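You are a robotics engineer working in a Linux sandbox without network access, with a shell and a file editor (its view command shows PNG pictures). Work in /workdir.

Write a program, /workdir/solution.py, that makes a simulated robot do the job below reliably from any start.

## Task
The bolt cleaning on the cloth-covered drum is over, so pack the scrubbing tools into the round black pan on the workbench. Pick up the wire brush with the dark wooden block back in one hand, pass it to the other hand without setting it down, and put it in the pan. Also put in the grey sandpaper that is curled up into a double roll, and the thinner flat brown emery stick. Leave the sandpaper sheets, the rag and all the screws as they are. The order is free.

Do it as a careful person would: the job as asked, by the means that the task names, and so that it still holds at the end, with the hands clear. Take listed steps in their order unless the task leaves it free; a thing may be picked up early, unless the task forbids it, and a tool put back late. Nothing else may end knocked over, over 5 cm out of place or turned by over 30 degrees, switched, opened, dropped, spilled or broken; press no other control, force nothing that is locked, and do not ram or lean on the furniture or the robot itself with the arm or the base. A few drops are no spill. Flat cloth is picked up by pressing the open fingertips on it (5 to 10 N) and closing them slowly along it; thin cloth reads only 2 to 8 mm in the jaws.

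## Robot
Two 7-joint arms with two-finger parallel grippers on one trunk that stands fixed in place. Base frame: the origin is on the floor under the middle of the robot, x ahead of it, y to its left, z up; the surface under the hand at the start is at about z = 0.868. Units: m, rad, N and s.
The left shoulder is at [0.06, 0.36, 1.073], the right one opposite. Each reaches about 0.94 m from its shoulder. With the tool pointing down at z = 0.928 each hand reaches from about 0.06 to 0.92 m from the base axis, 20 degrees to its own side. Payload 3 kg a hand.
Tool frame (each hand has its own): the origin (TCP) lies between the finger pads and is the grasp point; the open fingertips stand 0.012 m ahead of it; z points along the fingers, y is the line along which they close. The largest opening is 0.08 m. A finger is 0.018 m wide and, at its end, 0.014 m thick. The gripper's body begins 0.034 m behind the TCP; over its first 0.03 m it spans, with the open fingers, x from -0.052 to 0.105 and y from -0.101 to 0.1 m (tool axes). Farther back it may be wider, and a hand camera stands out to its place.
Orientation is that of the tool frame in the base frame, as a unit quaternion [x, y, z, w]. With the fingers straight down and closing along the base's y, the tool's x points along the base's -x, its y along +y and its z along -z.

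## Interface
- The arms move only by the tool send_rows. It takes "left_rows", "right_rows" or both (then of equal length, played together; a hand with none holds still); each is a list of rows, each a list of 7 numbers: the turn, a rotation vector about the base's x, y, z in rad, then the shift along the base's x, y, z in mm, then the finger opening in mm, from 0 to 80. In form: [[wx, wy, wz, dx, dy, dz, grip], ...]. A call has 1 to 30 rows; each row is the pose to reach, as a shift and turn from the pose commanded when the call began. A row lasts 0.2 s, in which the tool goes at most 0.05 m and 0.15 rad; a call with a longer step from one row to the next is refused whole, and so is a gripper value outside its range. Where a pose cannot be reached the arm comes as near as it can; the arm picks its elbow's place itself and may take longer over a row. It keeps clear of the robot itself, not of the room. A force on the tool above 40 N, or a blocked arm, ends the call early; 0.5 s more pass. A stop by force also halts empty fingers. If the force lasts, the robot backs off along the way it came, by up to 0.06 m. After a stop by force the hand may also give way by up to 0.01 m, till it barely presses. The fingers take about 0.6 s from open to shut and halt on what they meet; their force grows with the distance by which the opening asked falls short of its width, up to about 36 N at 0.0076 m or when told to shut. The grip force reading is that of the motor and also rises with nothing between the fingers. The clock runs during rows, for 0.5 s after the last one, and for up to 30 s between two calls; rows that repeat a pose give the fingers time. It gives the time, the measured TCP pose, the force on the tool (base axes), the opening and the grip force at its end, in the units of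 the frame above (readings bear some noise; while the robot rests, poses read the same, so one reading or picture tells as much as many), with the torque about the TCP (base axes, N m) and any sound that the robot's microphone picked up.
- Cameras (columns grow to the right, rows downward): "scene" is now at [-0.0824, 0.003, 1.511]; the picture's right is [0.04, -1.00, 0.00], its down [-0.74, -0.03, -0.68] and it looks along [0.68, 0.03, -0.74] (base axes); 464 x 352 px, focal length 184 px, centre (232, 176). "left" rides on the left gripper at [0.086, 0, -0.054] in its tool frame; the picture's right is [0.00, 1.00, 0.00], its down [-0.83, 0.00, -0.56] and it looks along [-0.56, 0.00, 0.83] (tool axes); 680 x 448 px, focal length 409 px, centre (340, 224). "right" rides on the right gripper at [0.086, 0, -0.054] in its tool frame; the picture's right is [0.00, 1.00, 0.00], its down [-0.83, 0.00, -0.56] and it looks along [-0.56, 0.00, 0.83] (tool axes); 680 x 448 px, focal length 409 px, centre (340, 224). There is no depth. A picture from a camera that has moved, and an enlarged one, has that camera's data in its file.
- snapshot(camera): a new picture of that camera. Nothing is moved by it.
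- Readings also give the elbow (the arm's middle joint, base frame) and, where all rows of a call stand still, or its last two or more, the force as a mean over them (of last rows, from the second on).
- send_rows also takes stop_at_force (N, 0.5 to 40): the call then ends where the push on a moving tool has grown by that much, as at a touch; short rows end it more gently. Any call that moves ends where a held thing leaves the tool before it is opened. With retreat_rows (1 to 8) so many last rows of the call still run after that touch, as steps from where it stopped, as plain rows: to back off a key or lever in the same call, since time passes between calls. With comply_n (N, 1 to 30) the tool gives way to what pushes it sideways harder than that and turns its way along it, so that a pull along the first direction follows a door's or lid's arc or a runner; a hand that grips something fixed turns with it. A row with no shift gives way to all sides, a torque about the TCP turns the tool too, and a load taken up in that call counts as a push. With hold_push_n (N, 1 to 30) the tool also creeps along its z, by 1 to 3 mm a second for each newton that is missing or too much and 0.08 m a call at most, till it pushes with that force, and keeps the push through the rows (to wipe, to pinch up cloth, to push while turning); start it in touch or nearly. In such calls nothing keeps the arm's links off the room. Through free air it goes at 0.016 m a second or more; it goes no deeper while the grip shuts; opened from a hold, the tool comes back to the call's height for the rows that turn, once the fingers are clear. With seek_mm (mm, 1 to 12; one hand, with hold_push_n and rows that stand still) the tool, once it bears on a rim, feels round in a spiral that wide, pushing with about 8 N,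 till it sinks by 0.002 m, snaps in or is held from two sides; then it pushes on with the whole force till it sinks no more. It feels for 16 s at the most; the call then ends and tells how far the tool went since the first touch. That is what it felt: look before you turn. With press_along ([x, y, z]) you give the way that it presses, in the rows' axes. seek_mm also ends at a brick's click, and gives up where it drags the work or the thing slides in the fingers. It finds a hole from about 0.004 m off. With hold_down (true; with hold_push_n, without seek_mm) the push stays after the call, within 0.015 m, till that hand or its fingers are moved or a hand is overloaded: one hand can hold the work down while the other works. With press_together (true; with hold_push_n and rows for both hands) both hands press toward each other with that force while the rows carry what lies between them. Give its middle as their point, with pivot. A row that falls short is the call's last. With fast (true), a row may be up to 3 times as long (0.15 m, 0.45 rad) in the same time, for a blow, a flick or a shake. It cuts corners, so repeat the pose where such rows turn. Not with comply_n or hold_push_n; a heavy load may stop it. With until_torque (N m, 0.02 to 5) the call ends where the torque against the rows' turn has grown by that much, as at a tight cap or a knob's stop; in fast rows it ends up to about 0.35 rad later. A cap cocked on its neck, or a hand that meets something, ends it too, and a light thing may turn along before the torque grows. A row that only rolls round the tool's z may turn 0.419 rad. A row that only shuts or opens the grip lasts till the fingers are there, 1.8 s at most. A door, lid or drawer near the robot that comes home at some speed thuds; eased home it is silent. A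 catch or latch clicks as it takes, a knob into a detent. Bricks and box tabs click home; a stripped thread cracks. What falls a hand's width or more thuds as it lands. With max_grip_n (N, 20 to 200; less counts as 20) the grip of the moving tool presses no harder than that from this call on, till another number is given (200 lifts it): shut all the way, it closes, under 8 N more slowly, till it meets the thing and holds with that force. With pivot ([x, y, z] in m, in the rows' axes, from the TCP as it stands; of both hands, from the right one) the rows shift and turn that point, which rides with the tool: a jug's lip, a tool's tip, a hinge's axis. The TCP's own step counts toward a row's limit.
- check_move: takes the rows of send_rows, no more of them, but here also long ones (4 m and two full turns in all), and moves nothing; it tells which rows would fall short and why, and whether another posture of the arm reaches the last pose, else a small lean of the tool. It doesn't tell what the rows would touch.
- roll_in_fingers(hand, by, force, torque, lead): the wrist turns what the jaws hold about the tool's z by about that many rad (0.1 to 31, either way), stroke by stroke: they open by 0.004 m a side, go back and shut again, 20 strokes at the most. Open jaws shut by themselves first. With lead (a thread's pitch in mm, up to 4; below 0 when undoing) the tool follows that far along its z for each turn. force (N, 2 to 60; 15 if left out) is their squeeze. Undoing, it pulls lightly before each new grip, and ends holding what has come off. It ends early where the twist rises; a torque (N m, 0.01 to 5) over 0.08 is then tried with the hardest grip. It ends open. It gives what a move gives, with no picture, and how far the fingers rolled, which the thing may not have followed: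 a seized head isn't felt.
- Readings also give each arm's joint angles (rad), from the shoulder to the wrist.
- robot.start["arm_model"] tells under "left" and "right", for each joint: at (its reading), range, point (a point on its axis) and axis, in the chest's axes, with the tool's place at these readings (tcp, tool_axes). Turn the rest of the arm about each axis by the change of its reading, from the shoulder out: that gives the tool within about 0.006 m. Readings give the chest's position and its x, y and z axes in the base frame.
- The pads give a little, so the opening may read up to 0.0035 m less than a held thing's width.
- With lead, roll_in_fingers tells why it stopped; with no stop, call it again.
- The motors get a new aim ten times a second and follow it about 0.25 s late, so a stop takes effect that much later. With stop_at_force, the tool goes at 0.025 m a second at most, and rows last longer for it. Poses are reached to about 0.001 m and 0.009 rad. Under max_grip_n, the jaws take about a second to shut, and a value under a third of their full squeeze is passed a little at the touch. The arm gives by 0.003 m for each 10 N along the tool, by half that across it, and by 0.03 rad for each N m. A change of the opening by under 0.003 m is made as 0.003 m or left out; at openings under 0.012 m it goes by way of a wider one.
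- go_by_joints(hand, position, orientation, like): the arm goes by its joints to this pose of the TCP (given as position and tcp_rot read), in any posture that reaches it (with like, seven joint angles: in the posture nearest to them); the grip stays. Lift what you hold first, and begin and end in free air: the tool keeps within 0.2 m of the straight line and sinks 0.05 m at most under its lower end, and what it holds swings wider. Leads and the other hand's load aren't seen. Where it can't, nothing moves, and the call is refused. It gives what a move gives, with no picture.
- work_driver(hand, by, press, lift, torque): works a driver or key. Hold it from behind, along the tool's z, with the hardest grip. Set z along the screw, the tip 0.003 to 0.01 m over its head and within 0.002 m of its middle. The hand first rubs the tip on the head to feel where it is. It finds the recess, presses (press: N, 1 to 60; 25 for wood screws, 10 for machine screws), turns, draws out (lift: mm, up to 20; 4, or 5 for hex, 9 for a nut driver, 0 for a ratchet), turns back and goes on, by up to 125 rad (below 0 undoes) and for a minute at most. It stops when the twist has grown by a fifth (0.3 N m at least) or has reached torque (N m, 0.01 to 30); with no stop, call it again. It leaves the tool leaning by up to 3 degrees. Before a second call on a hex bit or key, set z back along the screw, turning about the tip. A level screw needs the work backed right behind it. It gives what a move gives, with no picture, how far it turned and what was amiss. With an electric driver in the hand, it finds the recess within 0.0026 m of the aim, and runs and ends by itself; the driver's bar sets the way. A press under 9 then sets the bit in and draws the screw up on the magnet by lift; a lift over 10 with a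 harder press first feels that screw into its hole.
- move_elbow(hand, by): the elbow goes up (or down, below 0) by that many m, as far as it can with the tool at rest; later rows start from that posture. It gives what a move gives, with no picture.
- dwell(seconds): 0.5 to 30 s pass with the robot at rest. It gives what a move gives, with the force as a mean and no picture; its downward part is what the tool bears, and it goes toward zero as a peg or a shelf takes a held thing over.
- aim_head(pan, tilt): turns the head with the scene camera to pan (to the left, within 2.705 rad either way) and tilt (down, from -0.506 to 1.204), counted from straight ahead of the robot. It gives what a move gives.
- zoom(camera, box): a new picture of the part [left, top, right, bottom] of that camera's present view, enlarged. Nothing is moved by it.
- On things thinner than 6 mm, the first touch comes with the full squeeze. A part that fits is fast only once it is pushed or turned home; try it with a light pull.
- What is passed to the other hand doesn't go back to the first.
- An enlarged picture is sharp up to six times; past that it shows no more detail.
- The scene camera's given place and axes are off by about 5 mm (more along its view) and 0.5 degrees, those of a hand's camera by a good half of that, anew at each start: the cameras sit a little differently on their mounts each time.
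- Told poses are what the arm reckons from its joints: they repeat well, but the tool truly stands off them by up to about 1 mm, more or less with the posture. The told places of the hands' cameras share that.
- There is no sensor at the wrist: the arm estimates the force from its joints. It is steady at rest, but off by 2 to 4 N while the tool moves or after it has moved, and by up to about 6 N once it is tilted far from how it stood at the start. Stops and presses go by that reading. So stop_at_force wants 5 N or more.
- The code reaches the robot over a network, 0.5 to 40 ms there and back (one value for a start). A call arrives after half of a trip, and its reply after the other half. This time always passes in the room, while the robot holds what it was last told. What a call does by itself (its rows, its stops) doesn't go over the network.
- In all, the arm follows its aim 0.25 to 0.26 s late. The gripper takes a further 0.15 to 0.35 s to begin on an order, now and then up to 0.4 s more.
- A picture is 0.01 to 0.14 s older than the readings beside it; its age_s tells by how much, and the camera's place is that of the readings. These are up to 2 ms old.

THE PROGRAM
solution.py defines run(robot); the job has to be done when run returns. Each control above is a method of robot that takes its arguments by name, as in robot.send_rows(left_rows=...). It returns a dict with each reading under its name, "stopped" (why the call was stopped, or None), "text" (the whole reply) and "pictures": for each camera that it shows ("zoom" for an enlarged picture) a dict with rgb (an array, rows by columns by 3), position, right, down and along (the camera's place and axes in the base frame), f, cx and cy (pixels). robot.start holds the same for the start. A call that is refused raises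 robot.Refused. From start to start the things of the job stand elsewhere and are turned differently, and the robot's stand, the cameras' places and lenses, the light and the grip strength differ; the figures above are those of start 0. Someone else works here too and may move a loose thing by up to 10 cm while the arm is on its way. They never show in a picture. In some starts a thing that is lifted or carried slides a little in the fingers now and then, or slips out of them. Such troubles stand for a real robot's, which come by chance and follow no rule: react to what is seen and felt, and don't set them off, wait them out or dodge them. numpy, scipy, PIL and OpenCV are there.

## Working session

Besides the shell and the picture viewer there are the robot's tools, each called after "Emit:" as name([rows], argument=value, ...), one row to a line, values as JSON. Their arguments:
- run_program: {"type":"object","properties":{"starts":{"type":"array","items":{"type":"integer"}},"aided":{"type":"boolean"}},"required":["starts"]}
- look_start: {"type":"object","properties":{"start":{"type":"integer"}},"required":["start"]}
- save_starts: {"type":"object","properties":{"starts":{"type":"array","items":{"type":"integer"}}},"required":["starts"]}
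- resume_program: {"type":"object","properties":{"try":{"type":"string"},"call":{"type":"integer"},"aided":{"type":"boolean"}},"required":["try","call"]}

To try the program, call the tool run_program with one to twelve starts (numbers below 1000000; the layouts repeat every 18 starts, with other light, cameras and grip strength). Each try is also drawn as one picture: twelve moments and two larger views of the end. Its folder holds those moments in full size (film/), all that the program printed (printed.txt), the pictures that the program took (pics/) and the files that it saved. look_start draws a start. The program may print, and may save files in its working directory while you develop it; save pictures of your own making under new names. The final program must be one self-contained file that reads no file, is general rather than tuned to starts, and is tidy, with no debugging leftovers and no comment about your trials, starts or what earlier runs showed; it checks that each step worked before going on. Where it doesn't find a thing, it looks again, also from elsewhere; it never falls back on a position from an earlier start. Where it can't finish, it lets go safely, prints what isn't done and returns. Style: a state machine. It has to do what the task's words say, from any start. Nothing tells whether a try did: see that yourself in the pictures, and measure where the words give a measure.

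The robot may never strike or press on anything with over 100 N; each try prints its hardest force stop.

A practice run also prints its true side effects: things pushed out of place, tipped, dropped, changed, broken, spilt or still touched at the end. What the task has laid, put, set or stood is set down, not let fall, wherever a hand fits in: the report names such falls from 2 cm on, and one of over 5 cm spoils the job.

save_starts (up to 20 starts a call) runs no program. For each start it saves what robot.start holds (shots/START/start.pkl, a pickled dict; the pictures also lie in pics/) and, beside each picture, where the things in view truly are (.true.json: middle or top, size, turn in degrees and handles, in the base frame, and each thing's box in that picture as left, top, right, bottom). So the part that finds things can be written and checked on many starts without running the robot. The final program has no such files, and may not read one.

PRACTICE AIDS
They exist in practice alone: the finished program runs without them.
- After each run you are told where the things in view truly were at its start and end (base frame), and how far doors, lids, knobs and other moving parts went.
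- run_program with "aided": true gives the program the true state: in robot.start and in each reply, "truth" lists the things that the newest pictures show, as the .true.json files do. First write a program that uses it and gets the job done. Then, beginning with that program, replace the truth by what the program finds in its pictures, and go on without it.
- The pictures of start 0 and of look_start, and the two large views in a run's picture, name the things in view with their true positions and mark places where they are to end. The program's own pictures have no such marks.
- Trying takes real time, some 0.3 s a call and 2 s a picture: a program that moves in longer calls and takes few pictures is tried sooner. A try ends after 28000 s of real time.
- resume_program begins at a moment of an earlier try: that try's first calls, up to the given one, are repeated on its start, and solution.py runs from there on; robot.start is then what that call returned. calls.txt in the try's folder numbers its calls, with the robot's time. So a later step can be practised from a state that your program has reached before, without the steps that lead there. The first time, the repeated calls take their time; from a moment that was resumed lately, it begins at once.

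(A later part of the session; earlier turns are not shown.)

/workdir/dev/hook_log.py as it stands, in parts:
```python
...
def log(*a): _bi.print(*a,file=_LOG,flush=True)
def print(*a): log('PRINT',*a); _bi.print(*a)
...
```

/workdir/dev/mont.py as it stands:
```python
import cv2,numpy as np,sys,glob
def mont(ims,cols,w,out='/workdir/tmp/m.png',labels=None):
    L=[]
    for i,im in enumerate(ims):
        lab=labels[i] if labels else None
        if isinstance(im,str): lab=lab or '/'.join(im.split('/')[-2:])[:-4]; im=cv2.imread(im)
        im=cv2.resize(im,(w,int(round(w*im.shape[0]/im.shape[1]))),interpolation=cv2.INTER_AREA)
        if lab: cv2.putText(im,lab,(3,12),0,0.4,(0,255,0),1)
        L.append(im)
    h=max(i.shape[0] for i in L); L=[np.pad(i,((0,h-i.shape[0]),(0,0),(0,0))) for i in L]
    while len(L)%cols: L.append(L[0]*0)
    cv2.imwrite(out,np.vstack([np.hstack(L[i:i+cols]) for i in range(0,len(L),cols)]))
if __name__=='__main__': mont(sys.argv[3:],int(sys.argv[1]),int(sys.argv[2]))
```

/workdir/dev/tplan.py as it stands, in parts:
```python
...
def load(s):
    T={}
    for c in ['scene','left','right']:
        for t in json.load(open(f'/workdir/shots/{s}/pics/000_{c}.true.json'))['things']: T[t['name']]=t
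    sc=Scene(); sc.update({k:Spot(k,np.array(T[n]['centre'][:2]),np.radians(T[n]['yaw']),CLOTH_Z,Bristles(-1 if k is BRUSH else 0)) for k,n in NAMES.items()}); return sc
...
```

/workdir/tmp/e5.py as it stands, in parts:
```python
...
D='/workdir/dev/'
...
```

```bash
cd /workdir && cat dev/hook_log.py dev/showb.py dev/summ.py dev/ed.py dev/mkdrop.sh; ls runs | tail -30; grep -l "leant" runs/*/log.txt
```

```text
# ================= development hooks
import pickle as _pk, builtins as _bi, json as _js, traceback as _tb
_LOG=open('log.txt','w')
def log(*a): _bi.print(*a,file=_LOG,flush=True)
def print(*a): log('PRINT',*a); _bi.print(*a)
NAMES={ROLL:'curled sandpaper roll',STICK:'rolled emery stick',BRUSH:'wire brush',PAN:'black drain pan'}
class Spy:
    def __init__(s,r):
        s.cloth=0.885; s.r=r; s.start=r.start; s.Refused=r.Refused; s.truth={}; s.n=0; s.calls=0; s.job=None; s.state=None; s.seen=set(); s.note(r.start)
    def note(s,rep):
        s.seen=set()
        for t in rep.get('truth',[]):
            if t['name']=='printed cover cloth':
                if abs(t['top_z']-getattr(s,'cloth',0.885))>0.003: log('   CLOTH top',t['top_z']); s.cloth=t['top_z']
            if t['name'] in NAMES.values():
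                s.seen.add(t['name']); o=s.truth.get(t['name']); s.truth[t['name']]=t
                held=[h for h in (s.job.arms.holds.values() if s.job else []) if NAMES[h.kind]==t['name']]
                if held and 'left_position' in rep:
                    h=held[-1]; P=make_pose(rep[h.hand+'_position'],Rotation.from_quat(rep[h.hand+'_tcp_rot']).as_matrix())
                    e=P[:3,:3].T@(np.array(t['centre'])-P[:3,3])-h.pose[:3,3]
                    T=P@h.pose; log('      inhand',h.hand,np.round(e*1000),'tilt',t['tilt'],'dyaw %.0f'%wrap(t['yaw']-np.degrees(np.arctan2(T[1,0],T[0,0])),180),'tall %.0f'%(1000*np.diff(t['foot_top_z'])[0]))
                elif not held and o and (np.linalg.norm(np.subtract(o['centre'],t['centre']))>0.003 or abs(wrap(o['yaw']-t['yaw'],360))>3):
                    log('   MOVED',t['name'],o['centre'],o['yaw'],'->',t['centre'],t['yaw'],'tilt',t['tilt'])
    def send_rows(s,**k):
        s.calls+=1; r=s.r.send_rows(**k)
        for h in HANDS:
            if h+'_rows' in k:
                log(f"  #{s.calls} t{r['time']:.1f} {h[0]} n{len(k[h+'_rows'])}",r[h+'_position'],'q',np.round(r[h+'_joint angles'],1).tolist(),'F',r[h+'_ft_force'],'gap',r[h+'_finger_gap'],r[h+'_grip_force'],('STOP '+r['stopped'][:150]) if r['stopped'] else '')
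        extra=[l for l in r['text'].split('\n') if not l.startswith(('left_','right_','time','chest','head pan','left joints','right joints','stopped'))]
        if extra: log('      TEXT',extra)
        s.note(r); return r
    def __getattr__(s,name):
        f=getattr(s.r,name)
        def g(**k):
            s.calls+=1; r=f(**k); s.note(r)
            if name in('move_elbow','go_by_joints'): log(f'  #{s.calls}',name,k,np.round(s.job.arms.reading[k['hand']+'_joint angles'],1),'->',np.round(r[k['hand']+'_joint angles'],1),r['stopped'])
            if name=='snapshot': s.save(r,k)
            return r
        return g
    def save(s,r,k):
                pic=dict(r['pictures'][k['camera']]); s.n+=1; a=s.job.arms
                fn=f"v{s.n:02d}_{s.state.name}_{k['camera'][0]}"; cv2.imwrite(fn+'.png',pic.pop('rgb')[...,::-1]); log(f'  #{s.calls} PIC',fn)
                _pk.dump(dict(pic=pic,hand=k['camera'],truth={n:dict(t,fresh=n in s.seen) for n,t in s.truth.items()},all=r.get('truth'),reading={x:y for x,y in a.reading.items() if x not in('pictures','truth','arm_model','text')},
                    holds={h:(o.kind.name,o.pose,int(o.bristles)) for h,o in a.holds.items()},kind=s.job.kind and s.job.kind.name),open(fn+'.pkl','wb'))
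class DevJob(Job):
    def step(s,state):
        s.trace(state); return Job.step(s,state)
    def look(s,hand,picture=None):
        if picture: s.robot.save(s.robot.start,dict(camera=hand))
        r=Job.look(s,hand,picture)
        for k in r:
            p=s.scene.spots[k]; t=s.robot.truth.get(NAMES[k])
            log('    SEE',k.name,np.round(p.xy,4),'yaw %.0f b %d'%(np.degrees(p.yaw),p.bristles),('err %s'%np.round((p.xy-t['centre'][:2])*1000)) if t else '')
        return r
    def trace(s,state):
        s.robot.state=state; log('STATE',state.name,s.kind and s.kind.name)
        if state is State.GRASP:
            g=s.grasp; log('   grasp',g.hold.hand,np.round(g.pose[:3,3],4),'along %.0f pitch %.0f sign %d open %.0f cost %.1f lean %.0f head %.1f'%(g.hold.along*1000,np.degrees(g.hold.pitch),g.hold.sign,g.opening*1000,g.cost,np.degrees(np.arcsin(g.pose[2,1])),g.headroom*1000))
        if state is State.SET_DOWN:
            p=s.trip.placing; log('   placing',np.round(p.pose[:3,3],4),'roll %.0f gap %.0f cost %.1f'%(np.degrees(np.arcsin(p.pose[2,1])),p.floor_gap*1000,p.cost))
def cloth_change(*a,_f=cloth_change):
    r=_f(*a); log('    GROUND %.2f'%r); return r
def lies_on_cloth(*a,_f=lies_on_cloth):
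    r=_f(*a); log('    ONCLOTH',r); return r
def pan_offset(view,xy,_f=pan_offset):
    m=fit(view,PARTS[PAN],make_pose([*xy,PAN_RIM_Z]),(0.005,0.005,0)); log('    PANCHECK %.2f %.2f'%(m.score,m.share),np.round((m.pose[:2,3]-xy)*1000)); return _f(view,xy)
def plan_nudge(*a,_f=plan_nudge):
    r=_f(*a); log('    NUDGE',np.round(a[0].local(a[1].pan)*1000),r and (r.hand,np.round(r.shift*1000),r.opening,np.round(r.pose[:3,2],2))); return r
def is_believable(m,p,k,_f=is_believable):
    r=_f(m,p,k)
    if m.score>0.42 and m.share>0.15: log('      match',p.kind.name,np.round(p.xy,3),'b',int(p.bristles),'RIM' if p.base>0.9 else '','%.2f %.2f ->'%(m.score,m.share),r)
    return r
def _wrapm(name):
    f=getattr(Eyes,name)
    def g(s,h,*a):
        r=f(s,h,*a); D=np.linalg.inv(h.pose)@r.pose; log('    MEASURE',h.kind.name,'same' if r is h else '',np.round(D[:3,3]*1000),'%.0f'%np.degrees(np.arctan2(D[0,2],D[0,0]))); return r
    setattr(Eyes,name,g)
_wrapm('measure_brush'); _wrapm('measure_rod')
def run(robot):
    spy=Spy(robot); job=DevJob(spy); spy.job=job
    try: job.run()
    except Exception: log(_tb.format_exc()); raise
    for n,t in spy.truth.items(): log('END',n,t['centre'],t['yaw'],t['tilt'],t['foot_top_z'])
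import sys; sys.path.insert(0,'/workdir/dev')
from data import *; from mont import mont
parts('p0_head','p1_geo','p2_vision')
ims=[];labs=[]
for f in sys.argv[1:]:
    d=[x for x in shots() if x['name'].startswith(f)][0] if f[0]=='s' else load(glob.glob('/workdir/runs/'+f+'*.pkl')[0])
    v=mkview(d); im=d['pic']['rgb'][...,::-1].copy(); ev=np.uint8(200*np.dstack([v.likeness(BRUSH_BROWN),v.likeness(WIRE),v.likeness(DARK_WOOD)]))
    ms=sorted(matches(v,BRUSH),key=lambda p:-p[0].score*p[0].share**.2)
    for (m,s),c in zip(ms[:2],((0,255,0),(0,0,255))):
        for _,sol in brush_parts(s.bristles):
            for p in v.project(v.outline(transform(m.pose,sol))[0]):
                for x in(im,ev): cv2.circle(x,tuple(int(round(a)) for a in p),1,c,-1)
    ims+=[im,ev]; labs+=[f,' '.join('%.2f/%.2f/%d'%(m.score,m.share,s.bristles) for m,s in ms)]; print(labs[-2:])
mont(ims,4,480,labels=labs)
import sys,re,glob,numpy as np
for d in sorted(sum([glob.glob('/workdir/runs/'+a+'*') for a in sys.argv[1:]],[])):
    last={};st='';out=[];t=0;n=0
    for l in open(d+'/log.txt'):
        if l.startswith('STATE'):
            st=l.split()[1]; k=' '.join(l.split()[2:])
            if st=='LIFT': last.pop(k,None)
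        m=re.match(r'\s+#(\d+) t([\d.]+)',l)
        if m: n,t=m.groups()
        m=re.match(r'\s+SEE (.*?) \[(.*?)\]',l)
        if m:
            p=np.array(m[2].split(),float)
            if m[1] in last and np.linalg.norm(p-last[m[1]])>0.011: out.append(f'JUMP {m[1]} {np.round((p-last[m[1]])*1000)} in {st} #{n}')
            last[m[1]]=p
        if l.startswith('PRINT') and 'is in the pan' not in l: out.append(f'#{n} '+l[6:110].strip())
        if 'INJECT' in l or 'Traceback' in l: out.append(l.strip())
        m=re.match(r'\s+MEASURE (.*?) +\[(.*?)\] (-?\d+)',l)
        if m and (np.abs(np.array(m[2].split(),float)).max()>6 or abs(int(m[3]))>6): out.append(f'#{n} '+l.strip())
    print(d.split('/')[-1],f't={t} calls={n}',' | '.join(out))
def sub(path, pairs):
    s=open(path).read()
    for a,b in pairs:
        assert s.count(a)==1,(path,s.count(a),a[:60])
        s=s.replace(a,b)
    open(path,'w').write(s)
def between(path,a,b,new):
    s=open(path).read(); i=s.index(a); j=s.index(b,i) if b else len(s)
    open(path,'w').write(s[:i]+new+s[j:])
#!/bin/bash
cd /workdir; sed "s/@DROP@/$1/" dev/hook_drop.py > dev/hook_tmp.py; ./build.sh dev hook_tmp.py
023_start305
023_start306
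023_start307
023_start308
023_start310
023_start311
024_start312
024_start313
024_start314
024_start315
024_start316
024_start317
024_start318
024_start319
024_start320
024_start321
024_start322
024_start323
025_start324
025_start325
025_start326
025_start327
025_start328
025_start329
026_start325
026_start327
026_start328
026_start330
026_start331
026_start332
runs/026_start327/log.txt
```

```bash
cd /workdir && ls runs/026_start327 runs/026_start327/film; grep -n "STATE\|TEXT\|SEE.*brush\|MEASURE\|match.*brush" runs/026_start327/log.txt | cut -c1-260 | sed -n 20,90p
```

```text
runs/026_start327:
calls.txt
film
film.png
log.txt
pics
printed.txt
solution.py
v01_SURVEY_l.pkl
v01_SURVEY_l.png
v02_SURVEY_r.pkl
v02_SURVEY_r.png
v03_APPROACH_l.pkl
v03_APPROACH_l.png
v04_APPROACH_l.pkl
v04_APPROACH_l.png
v05_LIFT_l.pkl
v05_LIFT_l.png
v06_CARRY_l.pkl
v06_CARRY_l.png
v07_INSPECT_l.pkl
v07_INSPECT_l.png
v08_APPROACH_l.pkl
v08_APPROACH_l.png
v09_APPROACH_l.pkl
v09_APPROACH_l.png
v10_LIFT_l.pkl
v10_LIFT_l.png
v11_CARRY_l.pkl
v11_CARRY_l.png
v12_INSPECT_l.pkl
v12_INSPECT_l.png
v13_APPROACH_r.pkl
v13_APPROACH_r.png
v14_APPROACH_r.pkl
v14_APPROACH_r.png
v15_APPROACH_r.pkl
v15_APPROACH_r.png
v16_SHOW_l.pkl
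v16_SHOW_l.png
v17_SHOW_r.pkl
v17_SHOW_r.png
v18_CARRY_l.pkl
v18_CARRY_l.png
v19_INSPECT_l.pkl
v19_INSPECT_l.png

runs/026_start327/film:
00_0s.png
01_12s.png
02_24s.png
03_36s.png
04_50s.png
05_62s.png
06_78s.png
07_91s.png
08_102s.png
09_115s.png
10_131s.png
11_145s.png
89:STATE GRASP sandpaper roll
95:STATE LIFT sandpaper roll
105:STATE CARRY sandpaper roll
110:    MEASURE sandpaper roll same [ 0. -0.  0.] -0
111:STATE SET_DOWN sandpaper roll
123:STATE INSPECT sandpaper roll
132:STATE CHOOSE sandpaper roll
133:STATE APPROACH wire brush
137:      match wire brush [ 0.874 -0.069] b -1  0.79 1.00 -> True
138:      match wire brush [ 0.874 -0.068] b -1  0.79 1.00 -> True
139:      match wire brush [ 0.878 -0.288] b -1  0.61 0.23 -> False
140:    SEE wire brush [ 0.8739 -0.0687] yaw 48 b -1 err [2. 1.]
143:      match wire brush [ 0.841 -0.104] b 1  0.73 0.90 -> True
144:      match wire brush [ 0.845 -0.1  ] b 1  0.71 0.90 -> True
145:    SEE wire brush [ 0.8413 -0.1036] yaw -132 b 1 err [-31. -34.]
148:      match wire brush [ 0.841 -0.104] b 1  0.68 0.91 -> True
149:      match wire brush [ 0.874 -0.068] b -1  0.67 1.00 -> True
150:    SEE wire brush [ 0.8408 -0.1044] yaw -132 b 1 err [-31. -34.]
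151:STATE GRASP wire brush
157:STATE LIFT wire brush
162:STATE SHOW wire brush
165:      TEXT ['the left forearm leant on something, up to 45 N', 'stops so far: 1']
168:STATE RECOVER wire brush
171:STATE SHOW wire brush
174:      TEXT ['stops so far: 1']
177:    MEASURE wire brush  [-47.   0.  -2.] -0
178:STATE PASS wire brush
181:      TEXT ['stops so far: 1']
184:      TEXT ['stops so far: 1']
187:      TEXT ['stops so far: 1']
190:      TEXT ['stops so far: 1']
192:      TEXT ['stops so far: 1']
194:      TEXT ['stops so far: 1']
197:      TEXT ['stops so far: 1']
199:STATE SHOW wire brush
202:      TEXT ['stops so far: 1']
205:    MEASURE wire brush  [-2.  0. -1.] 0
206:STATE CARRY wire brush
208:      TEXT ['stops so far: 1']
211:      TEXT ['stops so far: 1']
215:STATE SET_DOWN wire brush
218:      TEXT ['stops so far: 1']
221:      TEXT ['stops so far: 1']
225:      TEXT ['stops so far: 1']
228:      TEXT ['stops so far: 1']
233:      TEXT ['stops so far: 1']
239:      TEXT ['stops so far: 1']
241:      TEXT ['stops so far: 1']
242:STATE INSPECT wire brush
244:      TEXT ['stops so far: 1']
249:      match wire brush [0.709 0.232] b 1  0.83 1.00 -> True
250:      match wire brush [0.709 0.231] b 1  0.82 1.00 -> True
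253:    SEE wire brush [0.7092 0.2315] yaw -13 b 1 err [ 5. -0.]
254:STATE CHOOSE wire brush
255:STATE FINISH wire brush
257:      TEXT ['stops so far: 1']
```

```bash
cd /workdir && sed -n 133,178p runs/026_start327/log.txt | cut -c1-280; python3 dev/showb.py 026_start327/v14 026_start327/v15
```

```text
STATE APPROACH wire brush
  #44 t78.5 l n30 [0.5803, 0.5199, 1.1578] q [-1.4, -0.1, 1.1, 1.9, 0.1, 1.3, -0.4] F [0.4, -1.1, 1.0] gap 0.0799 0.0 
  #45 t84.8 r n25 [0.8311, -0.0477, 1.0396] q [0.4, 0.9, 0.1, 0.9, -0.6, 1.1, -2.0] F [-0.1, 1.6, 1.2] gap 0.0799 0.0 
  #46 PIC v13_APPROACH_r
      match wire brush [ 0.874 -0.069] b -1  0.79 1.00 -> True
      match wire brush [ 0.874 -0.068] b -1  0.79 1.00 -> True
      match wire brush [ 0.878 -0.288] b -1  0.61 0.23 -> False
    SEE wire brush [ 0.8739 -0.0687] yaw 48 b -1 err [2. 1.]
  #47 t90.6 r n19 [0.8435, -0.1029, 0.9666] q [0.2, 1.0, 0.1, 0.9, 0.0, 1.1, -0.6] F [-1.9, 1.5, 1.7] gap 0.0749 0.0 
  #48 PIC v14_APPROACH_r
      match wire brush [ 0.841 -0.104] b 1  0.73 0.90 -> True
      match wire brush [ 0.845 -0.1  ] b 1  0.71 0.90 -> True
    SEE wire brush [ 0.8413 -0.1036] yaw -132 b 1 err [-31. -34.]
  #49 t93.3 r n3 [0.8316, -0.1141, 0.9658] q [0.2, 0.9, 0.1, 1.1, 0.0, 1.0, -0.6] F [-1.1, -0.6, 1.4] gap 0.0749 0.0 
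  #50 PIC v15_APPROACH_r
      match wire brush [ 0.841 -0.104] b 1  0.68 0.91 -> True
      match wire brush [ 0.874 -0.068] b -1  0.67 1.00 -> True
    SEE wire brush [ 0.8408 -0.1044] yaw -132 b 1 err [-31. -34.]
STATE GRASP wire brush
   grasp right [ 0.8314 -0.1148  0.906 ] along 14 pitch -13 sign 1 open 75 cost 1.9 lean 0 head 0.0
  #51 t96.9 r n11 [0.8315, -0.1147, 0.9106] q [0.2, 0.9, 0.1, 1.1, 0.0, 0.9, -0.6] F [-1.6, 0.6, -0.2] gap 0.0749 0.0 
  #52 t98.0 r n3 [0.8314, -0.1143, 0.9063] q [0.2, 0.9, 0.1, 1.1, 0.0, 0.9, -0.6] F [-1.8, 0.8, 0.3] gap 0.0749 0.1 
  #53 t99.8 r n1 [0.8313, -0.1144, 0.9062] q [0.2, 0.9, 0.1, 1.1, 0.0, 0.9, -0.6] F [-1.9, 0.6, 0.3] gap 0.0515 35.1 
  #54 t100.7 r n2 [0.8313, -0.1144, 0.9062] q [0.2, 0.9, 0.1, 1.1, 0.0, 0.9, -0.6] F [-1.9, 0.6, 0.3] gap 0.0515 35.2 
STATE LIFT wire brush
  #55 t102.0 r n4 [0.8317, -0.1144, 0.9359] q [0.2, 0.9, 0.1, 1.1, 0.0, 1.0, -0.6] F [-1.2, -0.4, 0.1] gap 0.0515 35.3 
      inhand right [-45.  -0.  11.] tilt 88 dyaw -0 tall 50
  #56 t102.9 r n2 [0.8311, -0.1145, 0.9831] q [0.2, 0.9, 0.1, 1.0, 0.0, 1.0, -0.6] F [-1.0, 0.6, -0.1] gap 0.0515 34.7 
      inhand right [-44.   0.  11.] tilt 88 dyaw -0 tall 50
STATE SHOW wire brush
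  #57 t105.3 l n13 [0.6423, 0.3529, 1.1002] q [-1.3, 0.4, 1.2, 1.9, 0.6, 1.3, -0.4] F [1.4, -0.3, 0.1] gap 0.0799 0.1 STOP stopped in row 10 (left hand): the arm was blocked; the commanded pose is now the measured one
  #57 t105.3 r n13 [0.7413, 0.0256, 1.0585] q [0.5, 0.7, -0.0, 1.2, -0.1, 1.1, 0.4] F [-2.3, 2.4, 0.9] gap 0.0512 33.0 STOP stopped in row 10 (left hand): the arm was blocked; the commanded pose is now the measured one
      TEXT ['the left forearm leant on something, up to 45 N', 'stops so far: 1']
      inhand right [-45.   0.  12.] tilt 90 dyaw 0 tall 50
PRINT show: stopped in row 10 (left hand): the arm was blocked; the commanded pose is now the measured one
STATE RECOVER wire brush
      inhand right [-45.  -0.  12.] tilt 90 dyaw 0 tall 50
  #58 move_elbow {'hand': 'left', 'by': 0.3} [-1.3  0.4  1.2  1.9  0.6  1.3 -0.4] -> [-0.9  0.3  0.7  1.9  0.8  1.4 -0.5] None
STATE SHOW wire brush
  #59 t108.4 l n5 [0.6844, 0.2494, 1.0635] q [-0.8, 0.6, 0.8, 1.8, 1.2, 1.4, -0.7] F [0.3, 2.0, 0.4] gap 0.0799 0.1 
  #59 t108.4 r n5 [0.7214, 0.0569, 1.0755] q [0.6, 0.7, -0.1, 1.1, -0.1, 1.2, 0.6] F [-0.7, 1.0, -0.4] gap 0.0512 33.3 
      TEXT ['stops so far: 1']
      inhand right [-45.  -1.  12.] tilt 90 dyaw 0 tall 48
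  #60 PIC v16_SHOW_l
    MEASURE wire brush  [-47.   0.  -2.] -0
STATE PASS wire brush
['026_start327/v14', '0.71/0.90/1 0.28/1.00/2']
['026_start327/v15', '0.68/0.91/1 0.25/1.00/2']
```

View /workdir/tmp/m.png

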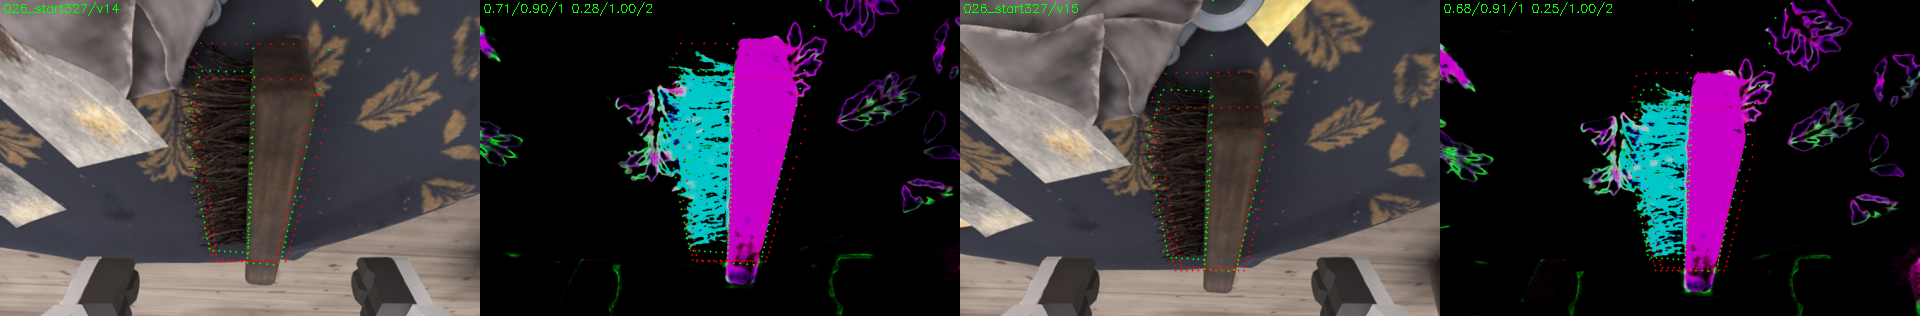

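View /workdir/runs/026_start327/film.png

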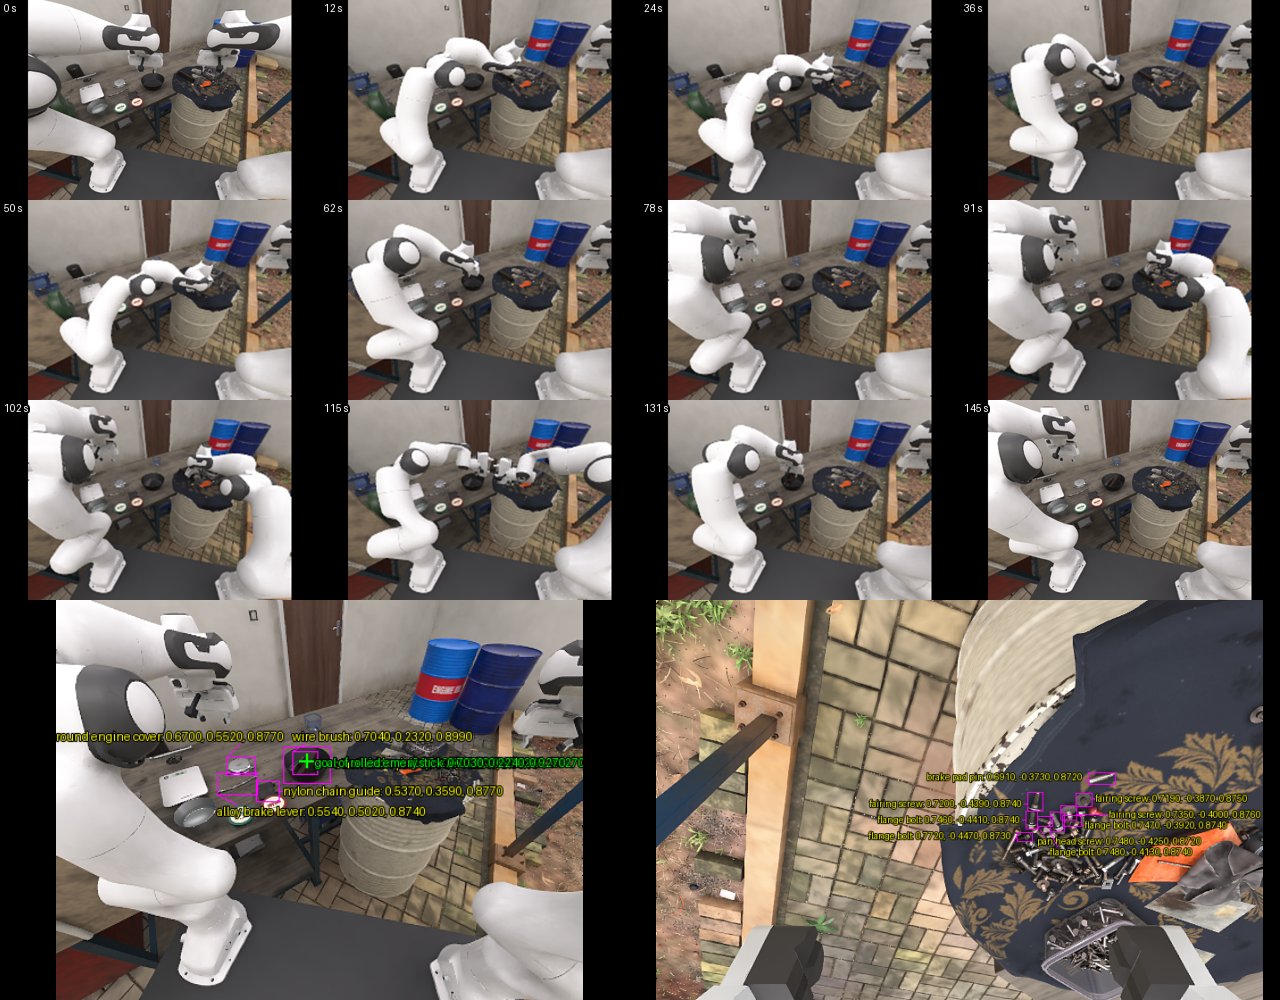

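```bash
cd /workdir && ls runs/026_start327/pics | tail -30; sed -n 54,60p runs/026_start327/calls.txt | cut -c1-300; cat dev/data.py; ls dev
```

```text
016_left.json
016_left.png
020_left.json
020_left.png
028_left.json
028_left.png
031_left.json
031_left.png
033_left.json
033_left.png
042_left.json
042_left.png
046_left.json
046_left.png
054_left.json
054_left.png
059_right.json
059_right.png
062_right.json
062_right.png
064_right.json
064_right.png
077_left.json
077_left.png
088_right.json
088_right.png
091_left.json
091_left.png
102_left.json
102_left.png
54 100.7 s send_rows
55 102.0 s send_rows
56 102.9 s send_rows
57 105.3 s send_rows
58 106.7 s move_elbow
59 108.4 s send_rows
60 108.4 s snapshot
import glob,pickle,cv2,numpy as np,os,sys
sys.path.insert(0,'/workdir/dev')
def parts(*names):
    g={}
    exec(compile(''.join(open(f'/workdir/dev/{n}.py').read() for n in names),'parts','exec'),sys.modules['__main__'].__dict__)
N={'roll':'curled sandpaper roll','stick':'rolled emery stick','brush':'wire brush','pan':'black drain pan'}
def files(pat='*',runs=('004','005','011')):
    return [f for r in runs for f in sorted(glob.glob(f'/workdir/runs/{r}_start*/v{pat}.pkl')) if not ('005_start0/' in f and int(os.path.basename(f)[1:3])>8)]
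def load(f):
    d=pickle.load(open(f,'rb')); d['pic']['rgb']=cv2.imread(f[:-3]+'png')[...,::-1].copy(); d['name']=f[14:-4]; return d
def shots(hands=('left','right')):
    import json
    for s in sorted(int(x) for x in os.listdir('/workdir/shots')):
        st=pickle.load(open(f'/workdir/shots/{s}/start.pkl','rb')); T={}
        for c in('scene','left','right'):
            for t in json.load(open(f'/workdir/shots/{s}/pics/000_{c}.true.json'))['things']:
                if t['name'] in N.values(): T[t['name']]=dict(t,fresh=True)
        for h in hands: yield dict(pic=st['pictures'][h],hand=h,truth=T,reading=st,holds={},kind=None,name=f's{s}/v00_START_{h[0]}')
_cams={}
def mkview(d):
    G=sys.modules['__main__']; h=d['hand']
    def tg(x): return G.make_pose(x['reading'][h+'_position'],G.Rotation.from_quat(x['reading'][h+'_tcp_rot']).as_matrix()),x['reading'][h+'_finger_gap']
    run=d['name'].split('/')[0]
    if (run,h) not in _cams:
        d0=d if run[0]=='s' else load(sorted(glob.glob(f'/workdir/runs/{run}/v*_{h[0]}.pkl'))[0])
        _cams[run,h]=G.HandCamera(d0['pic'],*tg(d0))
    tool,gap=tg(d); v=_cams[run,h].view(d['pic'],tool,gap); d['tool']=tool
    if h in d['holds']:
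        name,pose,b=d['holds'][h]; kind=[k for k in G.KINDS if k.name==name][0]
        for _,s in G.PARTS[kind]: v.hide(G.transform(tool@pose,s@G.turn_about('x',G.Bristles(b).roll).T),14)
    return v
data.py
ed.py
exp_lean.py
exp_stick.py
hook_drop.py
hook_log.py
hook_tmp.py
lib0.py
lk.py
mkdrop.sh
mont.py
optb.py
p0_head.py
p1_geo.py
p2_vision.py
p3_plan.py
p4_arms.py
p5_job.py
show.py
showb.py
summ.py
tbrush.py
tcase.py
thold.py
thold2.py
tmc.py
tpan.py
tplan.py
trim.py
tvis.py
tvis_rep.py
util.py
```

```bash
cd /workdir && cat > dev/fk.py <<'E'
import pickle,numpy as np
from scipy.spatial.transform import Rotation as R
st=pickle.load(open('/workdir/shots/3/start.pkl','rb'))
M=st['arm_model']
def fk(hand,q):
    m=M[hand]; J=m['joints'] if 'joints' in m else m
    T=np.eye(4); pts=[];axs=[]
    for j,a in zip(J,q):
        p=np.array(j['point']);ax=np.array(j['axis']); pts.append(T[:3,:3]@p+T[:3,3]); axs.append(T[:3,:3]@ax)
        Rm=R.from_rotvec(ax*(a-j['at'])).as_matrix(); D=np.eye(4); D[:3,:3]=Rm; D[:3,3]=p-Rm@p; T=T@D
    pts.append(T[:3,:3]@np.array(m['tcp'])+T[:3,3])
    return np.array(pts)+[0,0,1.0731],np.array(axs),T[:3,:3]@np.array(m['tool_axes']).T
if __name__=='__main__':
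    print(M['left'])
    for q in ([-1.4, -0.1, 1.1, 1.9, 0.1, 1.3, -0.4],[-1.3,0.4,1.2,1.9,0.6,1.3,-0.4],[-0.8, 0.6, 0.8, 1.8, 1.2, 1.4, -0.7]):
        print(np.round(fk('left',q)[0],3))
E
python3 dev/fk.py; python3 -c "
import cv2
im=cv2.imread('/workdir/shots/3/pics/000_scene.png'); cv2.imwrite('/workdir/tmp/m.png',cv2.resize(im,None,fx=2.5,fy=2.5))"
```

```text
{'at': [0.12427, -0.01431, 0.03718, 1.82928, 0.00052, 1.32662, 0.16144], 'range': [[-2.86234, 2.86234], [-1.72788, 1.72788], [-2.86234, 2.86234], [0.10472, 3.03687], [-2.86234, 2.86234], [-0.57596, 3.12414], [-3.64774, 2.07694]], 'point': [[0.06, 0.36, 0.0], [0.06, 0.36, 0.0], [0.0555, 0.3606, 0.316], [0.1369, 0.3473, 0.3171], [0.5244, 0.2842, 0.3044], [0.5244, 0.2842, 0.3044], [0.6112, 0.2701, 0.1974]], 'axis': [[0.0, 0.0, -1.0], [0.1239, 0.9923, 0.0], [0.0142, -0.0018, -0.9999], [0.1607, 0.987, 0.0005], [-0.9577, 0.1558, 0.2417], [0.1606, 0.987, 0.0], [0.0, 0.0, 1.0]], 'slides': [False, False, False, False, False, False, False], 'tcp': [0.6112, 0.2701, 0.0974], 'tool_axes': [[-1.0, -0.0001, 0.0], [-0.0001, 1.0, 0.0], [0.0, 0.0, -1.0]]}Traceback (most recent call last):
  File "/workdir/dev/fk.py", line 16, in <module>
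    print(np.round(fk('left',q)[0],3))
                   ~~^^^^^^^^^^
  File "/workdir/dev/fk.py", line 9, in fk
    p=np.array(j['point']);ax=np.array(j['axis']); pts.append(T[:3,:3]@p+T[:3,3]); axs.append(T[:3,:3]@ax)
               ~^^^^^^^^^
TypeError: string indices must be integers, not 'str'
```

View /workdir/tmp/m.png

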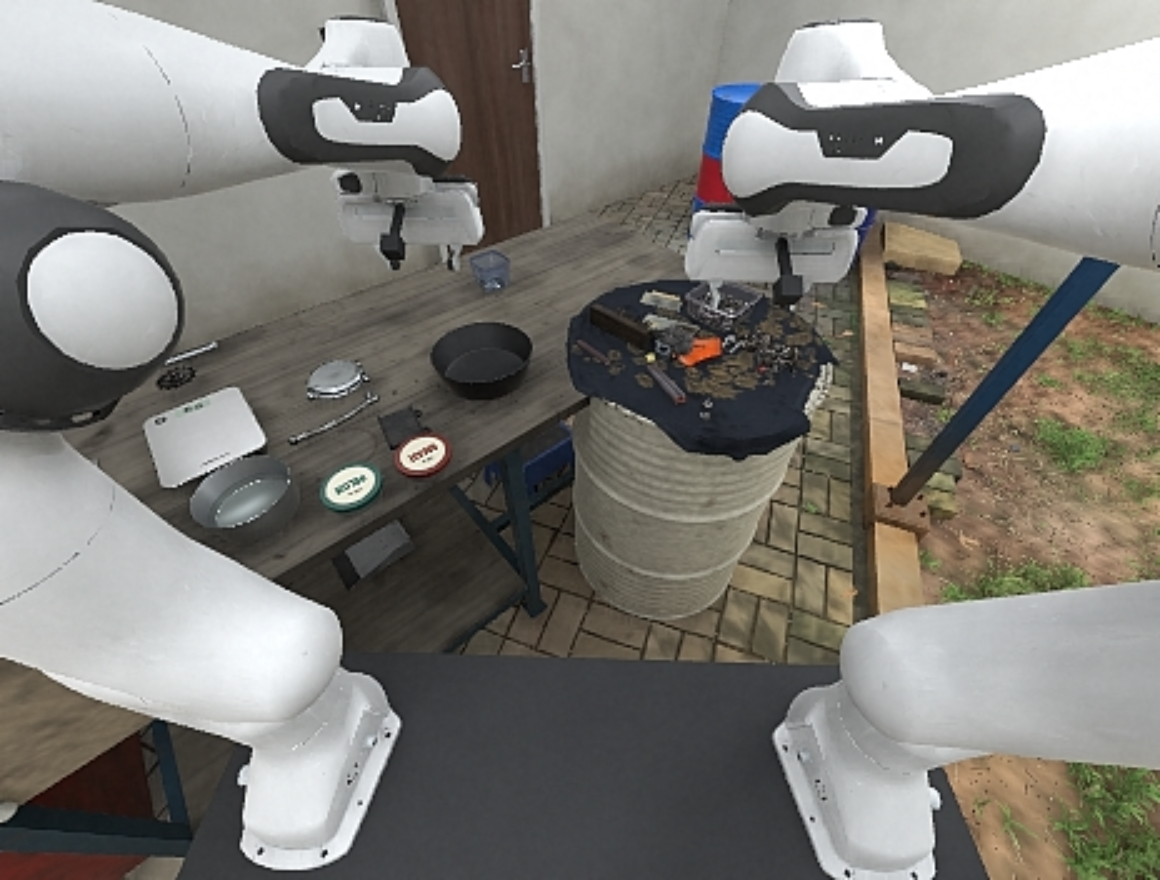

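```bash
cd /workdir && cat > dev/fk.py <<'E'
import pickle,numpy as np
from scipy.spatial.transform import Rotation as R
st=pickle.load(open('/workdir/shots/3/start.pkl','rb'))
M=st['arm_model']
def fk(hand,q):
    m=M[hand]
    T=np.eye(4); pts=[];axs=[]
    for p,ax,at,a in zip(m['point'],m['axis'],m['at'],q):
        p=np.array(p);ax=np.array(ax); pts.append(T[:3,:3]@p+T[:3,3]); axs.append(T[:3,:3]@ax)
        Rm=R.from_rotvec(ax*(a-at)).as_matrix(); D=np.eye(4); D[:3,:3]=Rm; D[:3,3]=p-Rm@p; T=T@D
    pts.append(T[:3,:3]@np.array(m['tcp'])+T[:3,3])
    return np.array(pts)+[0,0,1.0731],np.array(axs),T[:3,:3]@np.array(m['tool_axes']).T
if __name__=='__main__':
    for q in ([-1.4, -0.1, 1.1, 1.9, 0.1, 1.3, -0.4],[-1.3,0.4,1.2,1.9,0.6,1.3,-0.4],[-0.8, 0.6, 0.8, 1.8, 1.2, 1.4, -0.7]):
        print(np.round(fk('left',q)[0],3))
E
python3 dev/fk.py; python3 - <<'E'
import re,glob,numpy as np,sys
sys.path.insert(0,'/workdir/dev')
from fk import fk
for hand in 'lr':
  rows=[]
  for f in sorted(glob.glob('/workdir/runs/02[2-6]*/log.txt')):
    for l in open(f):
        m=re.match(r'\s+#(\d+) t[\d.]+ '+hand+r' n\d+ \[.*?\] q \[(.*?)\]',l)
        if m:
            q=np.array(m[2].split(','),float); P=fk('left' if hand=='l' else 'right',q)[0]
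            rows.append((f[14:26],m[1],P[3],P[4]))
  s=1 if hand=='l' else -1
  for k in (2,3):
    rows.sort(key=lambda r:-s*r[k][1]); print(hand,k)
    for r in rows[:6]: print('  ',r[0],r[1],np.round(r[2],2),np.round(r[3],2))
E
```

```text
[[0.06  0.36  1.073]
 [0.06  0.36  1.073]
 [0.055 0.329 1.388]
 [0.133 0.353 1.391]
 [0.507 0.472 1.363]
 [0.507 0.472 1.363]
 [0.589 0.499 1.255]
 [0.588 0.498 1.155]]
[[0.06  0.36  1.073]
 [0.06  0.36  1.073]
 [0.093 0.479 1.364]
 [0.174 0.484 1.352]
 [0.555 0.495 1.255]
 [0.555 0.495 1.255]
 [0.635 0.423 1.168]
 [0.632 0.341 1.111]]
[[0.06  0.36  1.073]
 [0.06  0.36  1.073]
 [0.184 0.488 1.334]
 [0.26  0.481 1.301]
 [0.617 0.444 1.141]
 [0.617 0.444 1.141]
 [0.689 0.336 1.092]
 [0.689 0.236 1.094]]
l 2
   026_start327 57 [0.17 0.48 1.35] [0.55 0.5  1.26]
   026_start327 59 [0.26 0.48 1.3 ] [0.62 0.44 1.14]
   026_start327 61 [0.31 0.46 1.25] [0.67 0.37 1.11]
   026_start327 62 [0.32 0.44 1.25] [0.66 0.31 1.11]
   026_start327 63 [0.32 0.44 1.25] [0.66 0.31 1.11]
   026_start327 64 [0.32 0.44 1.25] [0.66 0.31 1.11]
l 3
   026_start332 106 [0.11 0.4  1.39] [0.49 0.52 1.37]
   025_start327 144 [0.13 0.36 1.39] [0.49 0.52 1.37]
   025_start327 170 [0.13 0.36 1.39] [0.49 0.52 1.37]
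   026_start332 82 [0.11 0.4  1.39] [0.49 0.52 1.37]
   026_start332 94 [0.11 0.4  1.39] [0.49 0.51 1.37]
   023_start310 97 [0.11 0.4  1.39] [0.49 0.51 1.38]
r 2
   024_start314 64 [ 0.15 -0.6   1.28] [ 0.51 -0.56  1.13]
   024_start314 65 [ 0.15 -0.6   1.28] [ 0.51 -0.56  1.13]
   024_start314 58 [ 0.19 -0.57  1.29] [ 0.5  -0.39  1.12]
   024_start314 63 [ 0.19 -0.57  1.29] [ 0.5  -0.39  1.12]
   026_start332 109 [ 0.04 -0.44  1.39] [ 0.43 -0.42  1.35]
   026_start331 64 [ 0.26 -0.44  1.32] [ 0.6  -0.41  1.12]
r 3
   026_start332 62 [ 0.25 -0.38  1.34] [ 0.53 -0.57  1.15]
   026_start332 63 [ 0.25 -0.38  1.34] [ 0.53 -0.57  1.15]
   024_start314 64 [ 0.15 -0.6   1.28] [ 0.51 -0.56  1.13]
   024_start314 65 [ 0.15 -0.6   1.28] [ 0.51 -0.56  1.13]
   023_start305 44 [ 0.1  -0.43  1.39] [ 0.48 -0.54  1.37]
   023_start305 70 [ 0.28 -0.32  1.31] [ 0.57 -0.53  1.15]
```

```bash
cd /workdir && cat > solution.py <<'E'
import cv2, numpy as np, pickle
def run(robot):
    ims=[];P=[]
    for pan,tilt in ((1.5,0.1),(0.7,0.0),(0.5,-0.5),(-0.7,0.0),(-1.5,0.1),(0,-0.3)):
        robot.aim_head(pan=pan,tilt=tilt)
        p=robot.snapshot(camera='scene')['pictures']['scene']; ims.append(p['rgb'][...,::-1]); P.append(p)
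    cv2.imwrite('around.png',np.vstack([np.hstack(ims[:3]),np.hstack(ims[3:])])); pickle.dump(P,open('around.pkl','wb'))
E
```

```text
(no output)
```

Emit:
resume_program(try="026_start327", call=57, aided=true)

```text
start 327: the program ran to its end; ended at 115 s after 12 calls; force stops 0; side effects: wire brush is still touched; picture: runs/027_start327/film.png
truly, at the start (base frame, m): wire brush middle [0.872, -0.07, 0.893], turned 48.0 degrees; black drain pan middle [0.706, 0.23, 0.901], turned 22.0 degrees; curled sandpaper roll middle [0.68, -0.156, 0.877], turned 26.0 degrees; rolled emery stick middle [0.785, -0.001, 0.874], turned -138.0 degrees; grease tin lid middle [0.452, 0.298, 0.889], turned 132.0 degrees; fairing screw middle [0.581, -0.223, 0.875], turned 136.0 degrees; grease tin middle [0.452, 0.298, 0.878], turned 132.0 degrees; fairing screw middle [0.62, -0.238, 0.876], turned 132.0 degrees; nylon chain guide middle [0.537, 0.359, 0.877], turned -148.0 degrees; polish tin lid middle [0.379, 0.401, 0.889], turned 132.0 degrees; polish tin middle [0.379, 0.401, 0.878], turned 132.0 degrees; flange bolt middle [0.764, -0.185, 0.874], turned -152.0 degrees; cast alloy bracket middle [0.795, -0.159, 0.878], turned -170.0 degrees; brake pad pin middle [0.691, -0.373, 0.872], turned -160.0 degrees; yellow paper scrap middle [0.775, -0.133, 0.869], its own corners [[0.788, -0.141, 0.869], [0.787, -0.122, 0.869], [0.761, -0.128, 0.869], [0.764, -0.141, 0.869]], 100% lying open; orange fine sandpaper middle [0.796, -0.24, 0.872], its own corners [[0.85, -0.233, 0.869], [0.782, -0.182, 0.869], [0.738, -0.227, 0.888], [0.849, -0.303, 0.872]], 100% lying open
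truly, at the end (base frame, m): wire brush middle [0.802, 0.033, 1.042], turned 10.0 degrees; black drain pan middle [0.706, 0.23, 0.901], turned 22.0 degrees; curled sandpaper roll middle [0.714, 0.272, 0.886], turned -9.0 degrees; rolled emery stick middle [0.715, 0.283, 0.877], turned 171.0 degrees; yellow paper scrap middle [0.775, -0.133, 0.869], its own corners [[0.788, -0.141, 0.869], [0.787, -0.122, 0.869], [0.761, -0.127, 0.869], [0.764, -0.141, 0.869]], 100% lying open; nylon chain guide middle [0.537, 0.359, 0.877], turned -148.0 degrees; cast alloy bracket middle [0.795, -0.159, 0.878], turned -170.0 degrees; alloy brake lever middle [0.554, 0.502, 0.874], turned 140.0 degrees; flange bolt middle [0.764, -0.185, 0.874], turned -152.0 degrees; grease tin lid middle [0.452, 0.298, 0.889], turned 132.0 degrees; grey polishing rag middle [0.828, -0.188, 0.881], its own corners [[0.878, -0.22, 0.871], [0.856, -0.137, 0.873], [0.779, -0.209, 0.873], [0.832, -0.237, 0.878]], 100% lying open; round engine cover middle [0.67, 0.552, 0.877], turned 152.0 degrees; threaded rod middle [0.825, -0.212, 0.871], turned 69.0 degrees; worn grey sandpaper middle [0.902, -0.188, 0.869], its own corners [[0.956, -0.14, 0.869], [0.896, -0.113, 0.869], [0.855, -0.235, 0.869], [0.901, -0.266, 0.869]], 100% lying open; orange fine sandpaper middle [0.796, -0.24, 0.872], its own corners [[0.85, -0.233, 0.869], [0.782, -0.182, 0.869], [0.738, -0.227, 0.888], [0.849, -0.303, 0.872]], 100% lying open; printed cover cloth middle [0.818, -0.243, 0.87], its own corners [[1.123, -0.237, 0.868], [0.847, 0.059, 0.868], [0.515, -0.275, 0.825], [0.841, -0.544, 0.834]], 95% lying open
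```

View /workdir/runs/027_start327/around.png

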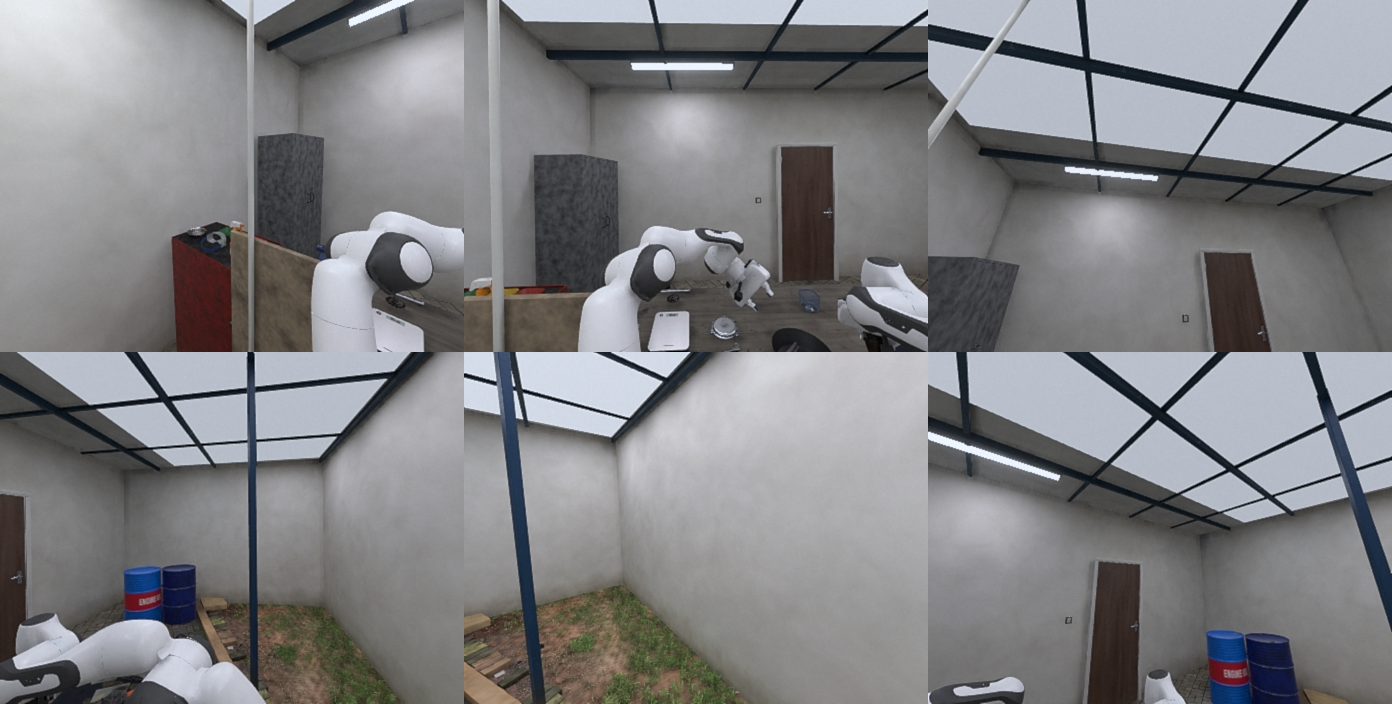

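```bash
cd /workdir && python3 - <<'E'
import json,glob
names={}
for f in glob.glob('shots/*/pics/000_scene.true.json'):
    J=json.load(open(f))
    for t in J['things']: names.setdefault(t['name'],t)
print(J.keys()); print(sorted(names))
E
python3 dev/mont.py 2 800 runs/026_start327/film/04_50s.png runs/026_start327/film/09_115s.png
```

```text
dict_keys(['time_s', 'things'])
['alloy brake lever', 'black drain pan', 'brake pad pin', 'cast alloy bracket', 'clip nut', 'curled sandpaper roll', 'fairing screw', 'flange bolt', 'grease tin', 'grease tin lid', 'grey polishing rag', 'grey sandpaper strip', 'hex bolt', 'long bolt', 'nylon chain guide', 'orange fine sandpaper', 'pan head screw', 'polish tin', 'polish tin lid', 'printed cover cloth', 'red trim screw', 'rolled emery stick', 'round engine cover', 'square screw tub', 'tan sandpaper strip', 'threaded rod', 'wire brush', 'worn grey sandpaper', 'yellow paper scrap']
```

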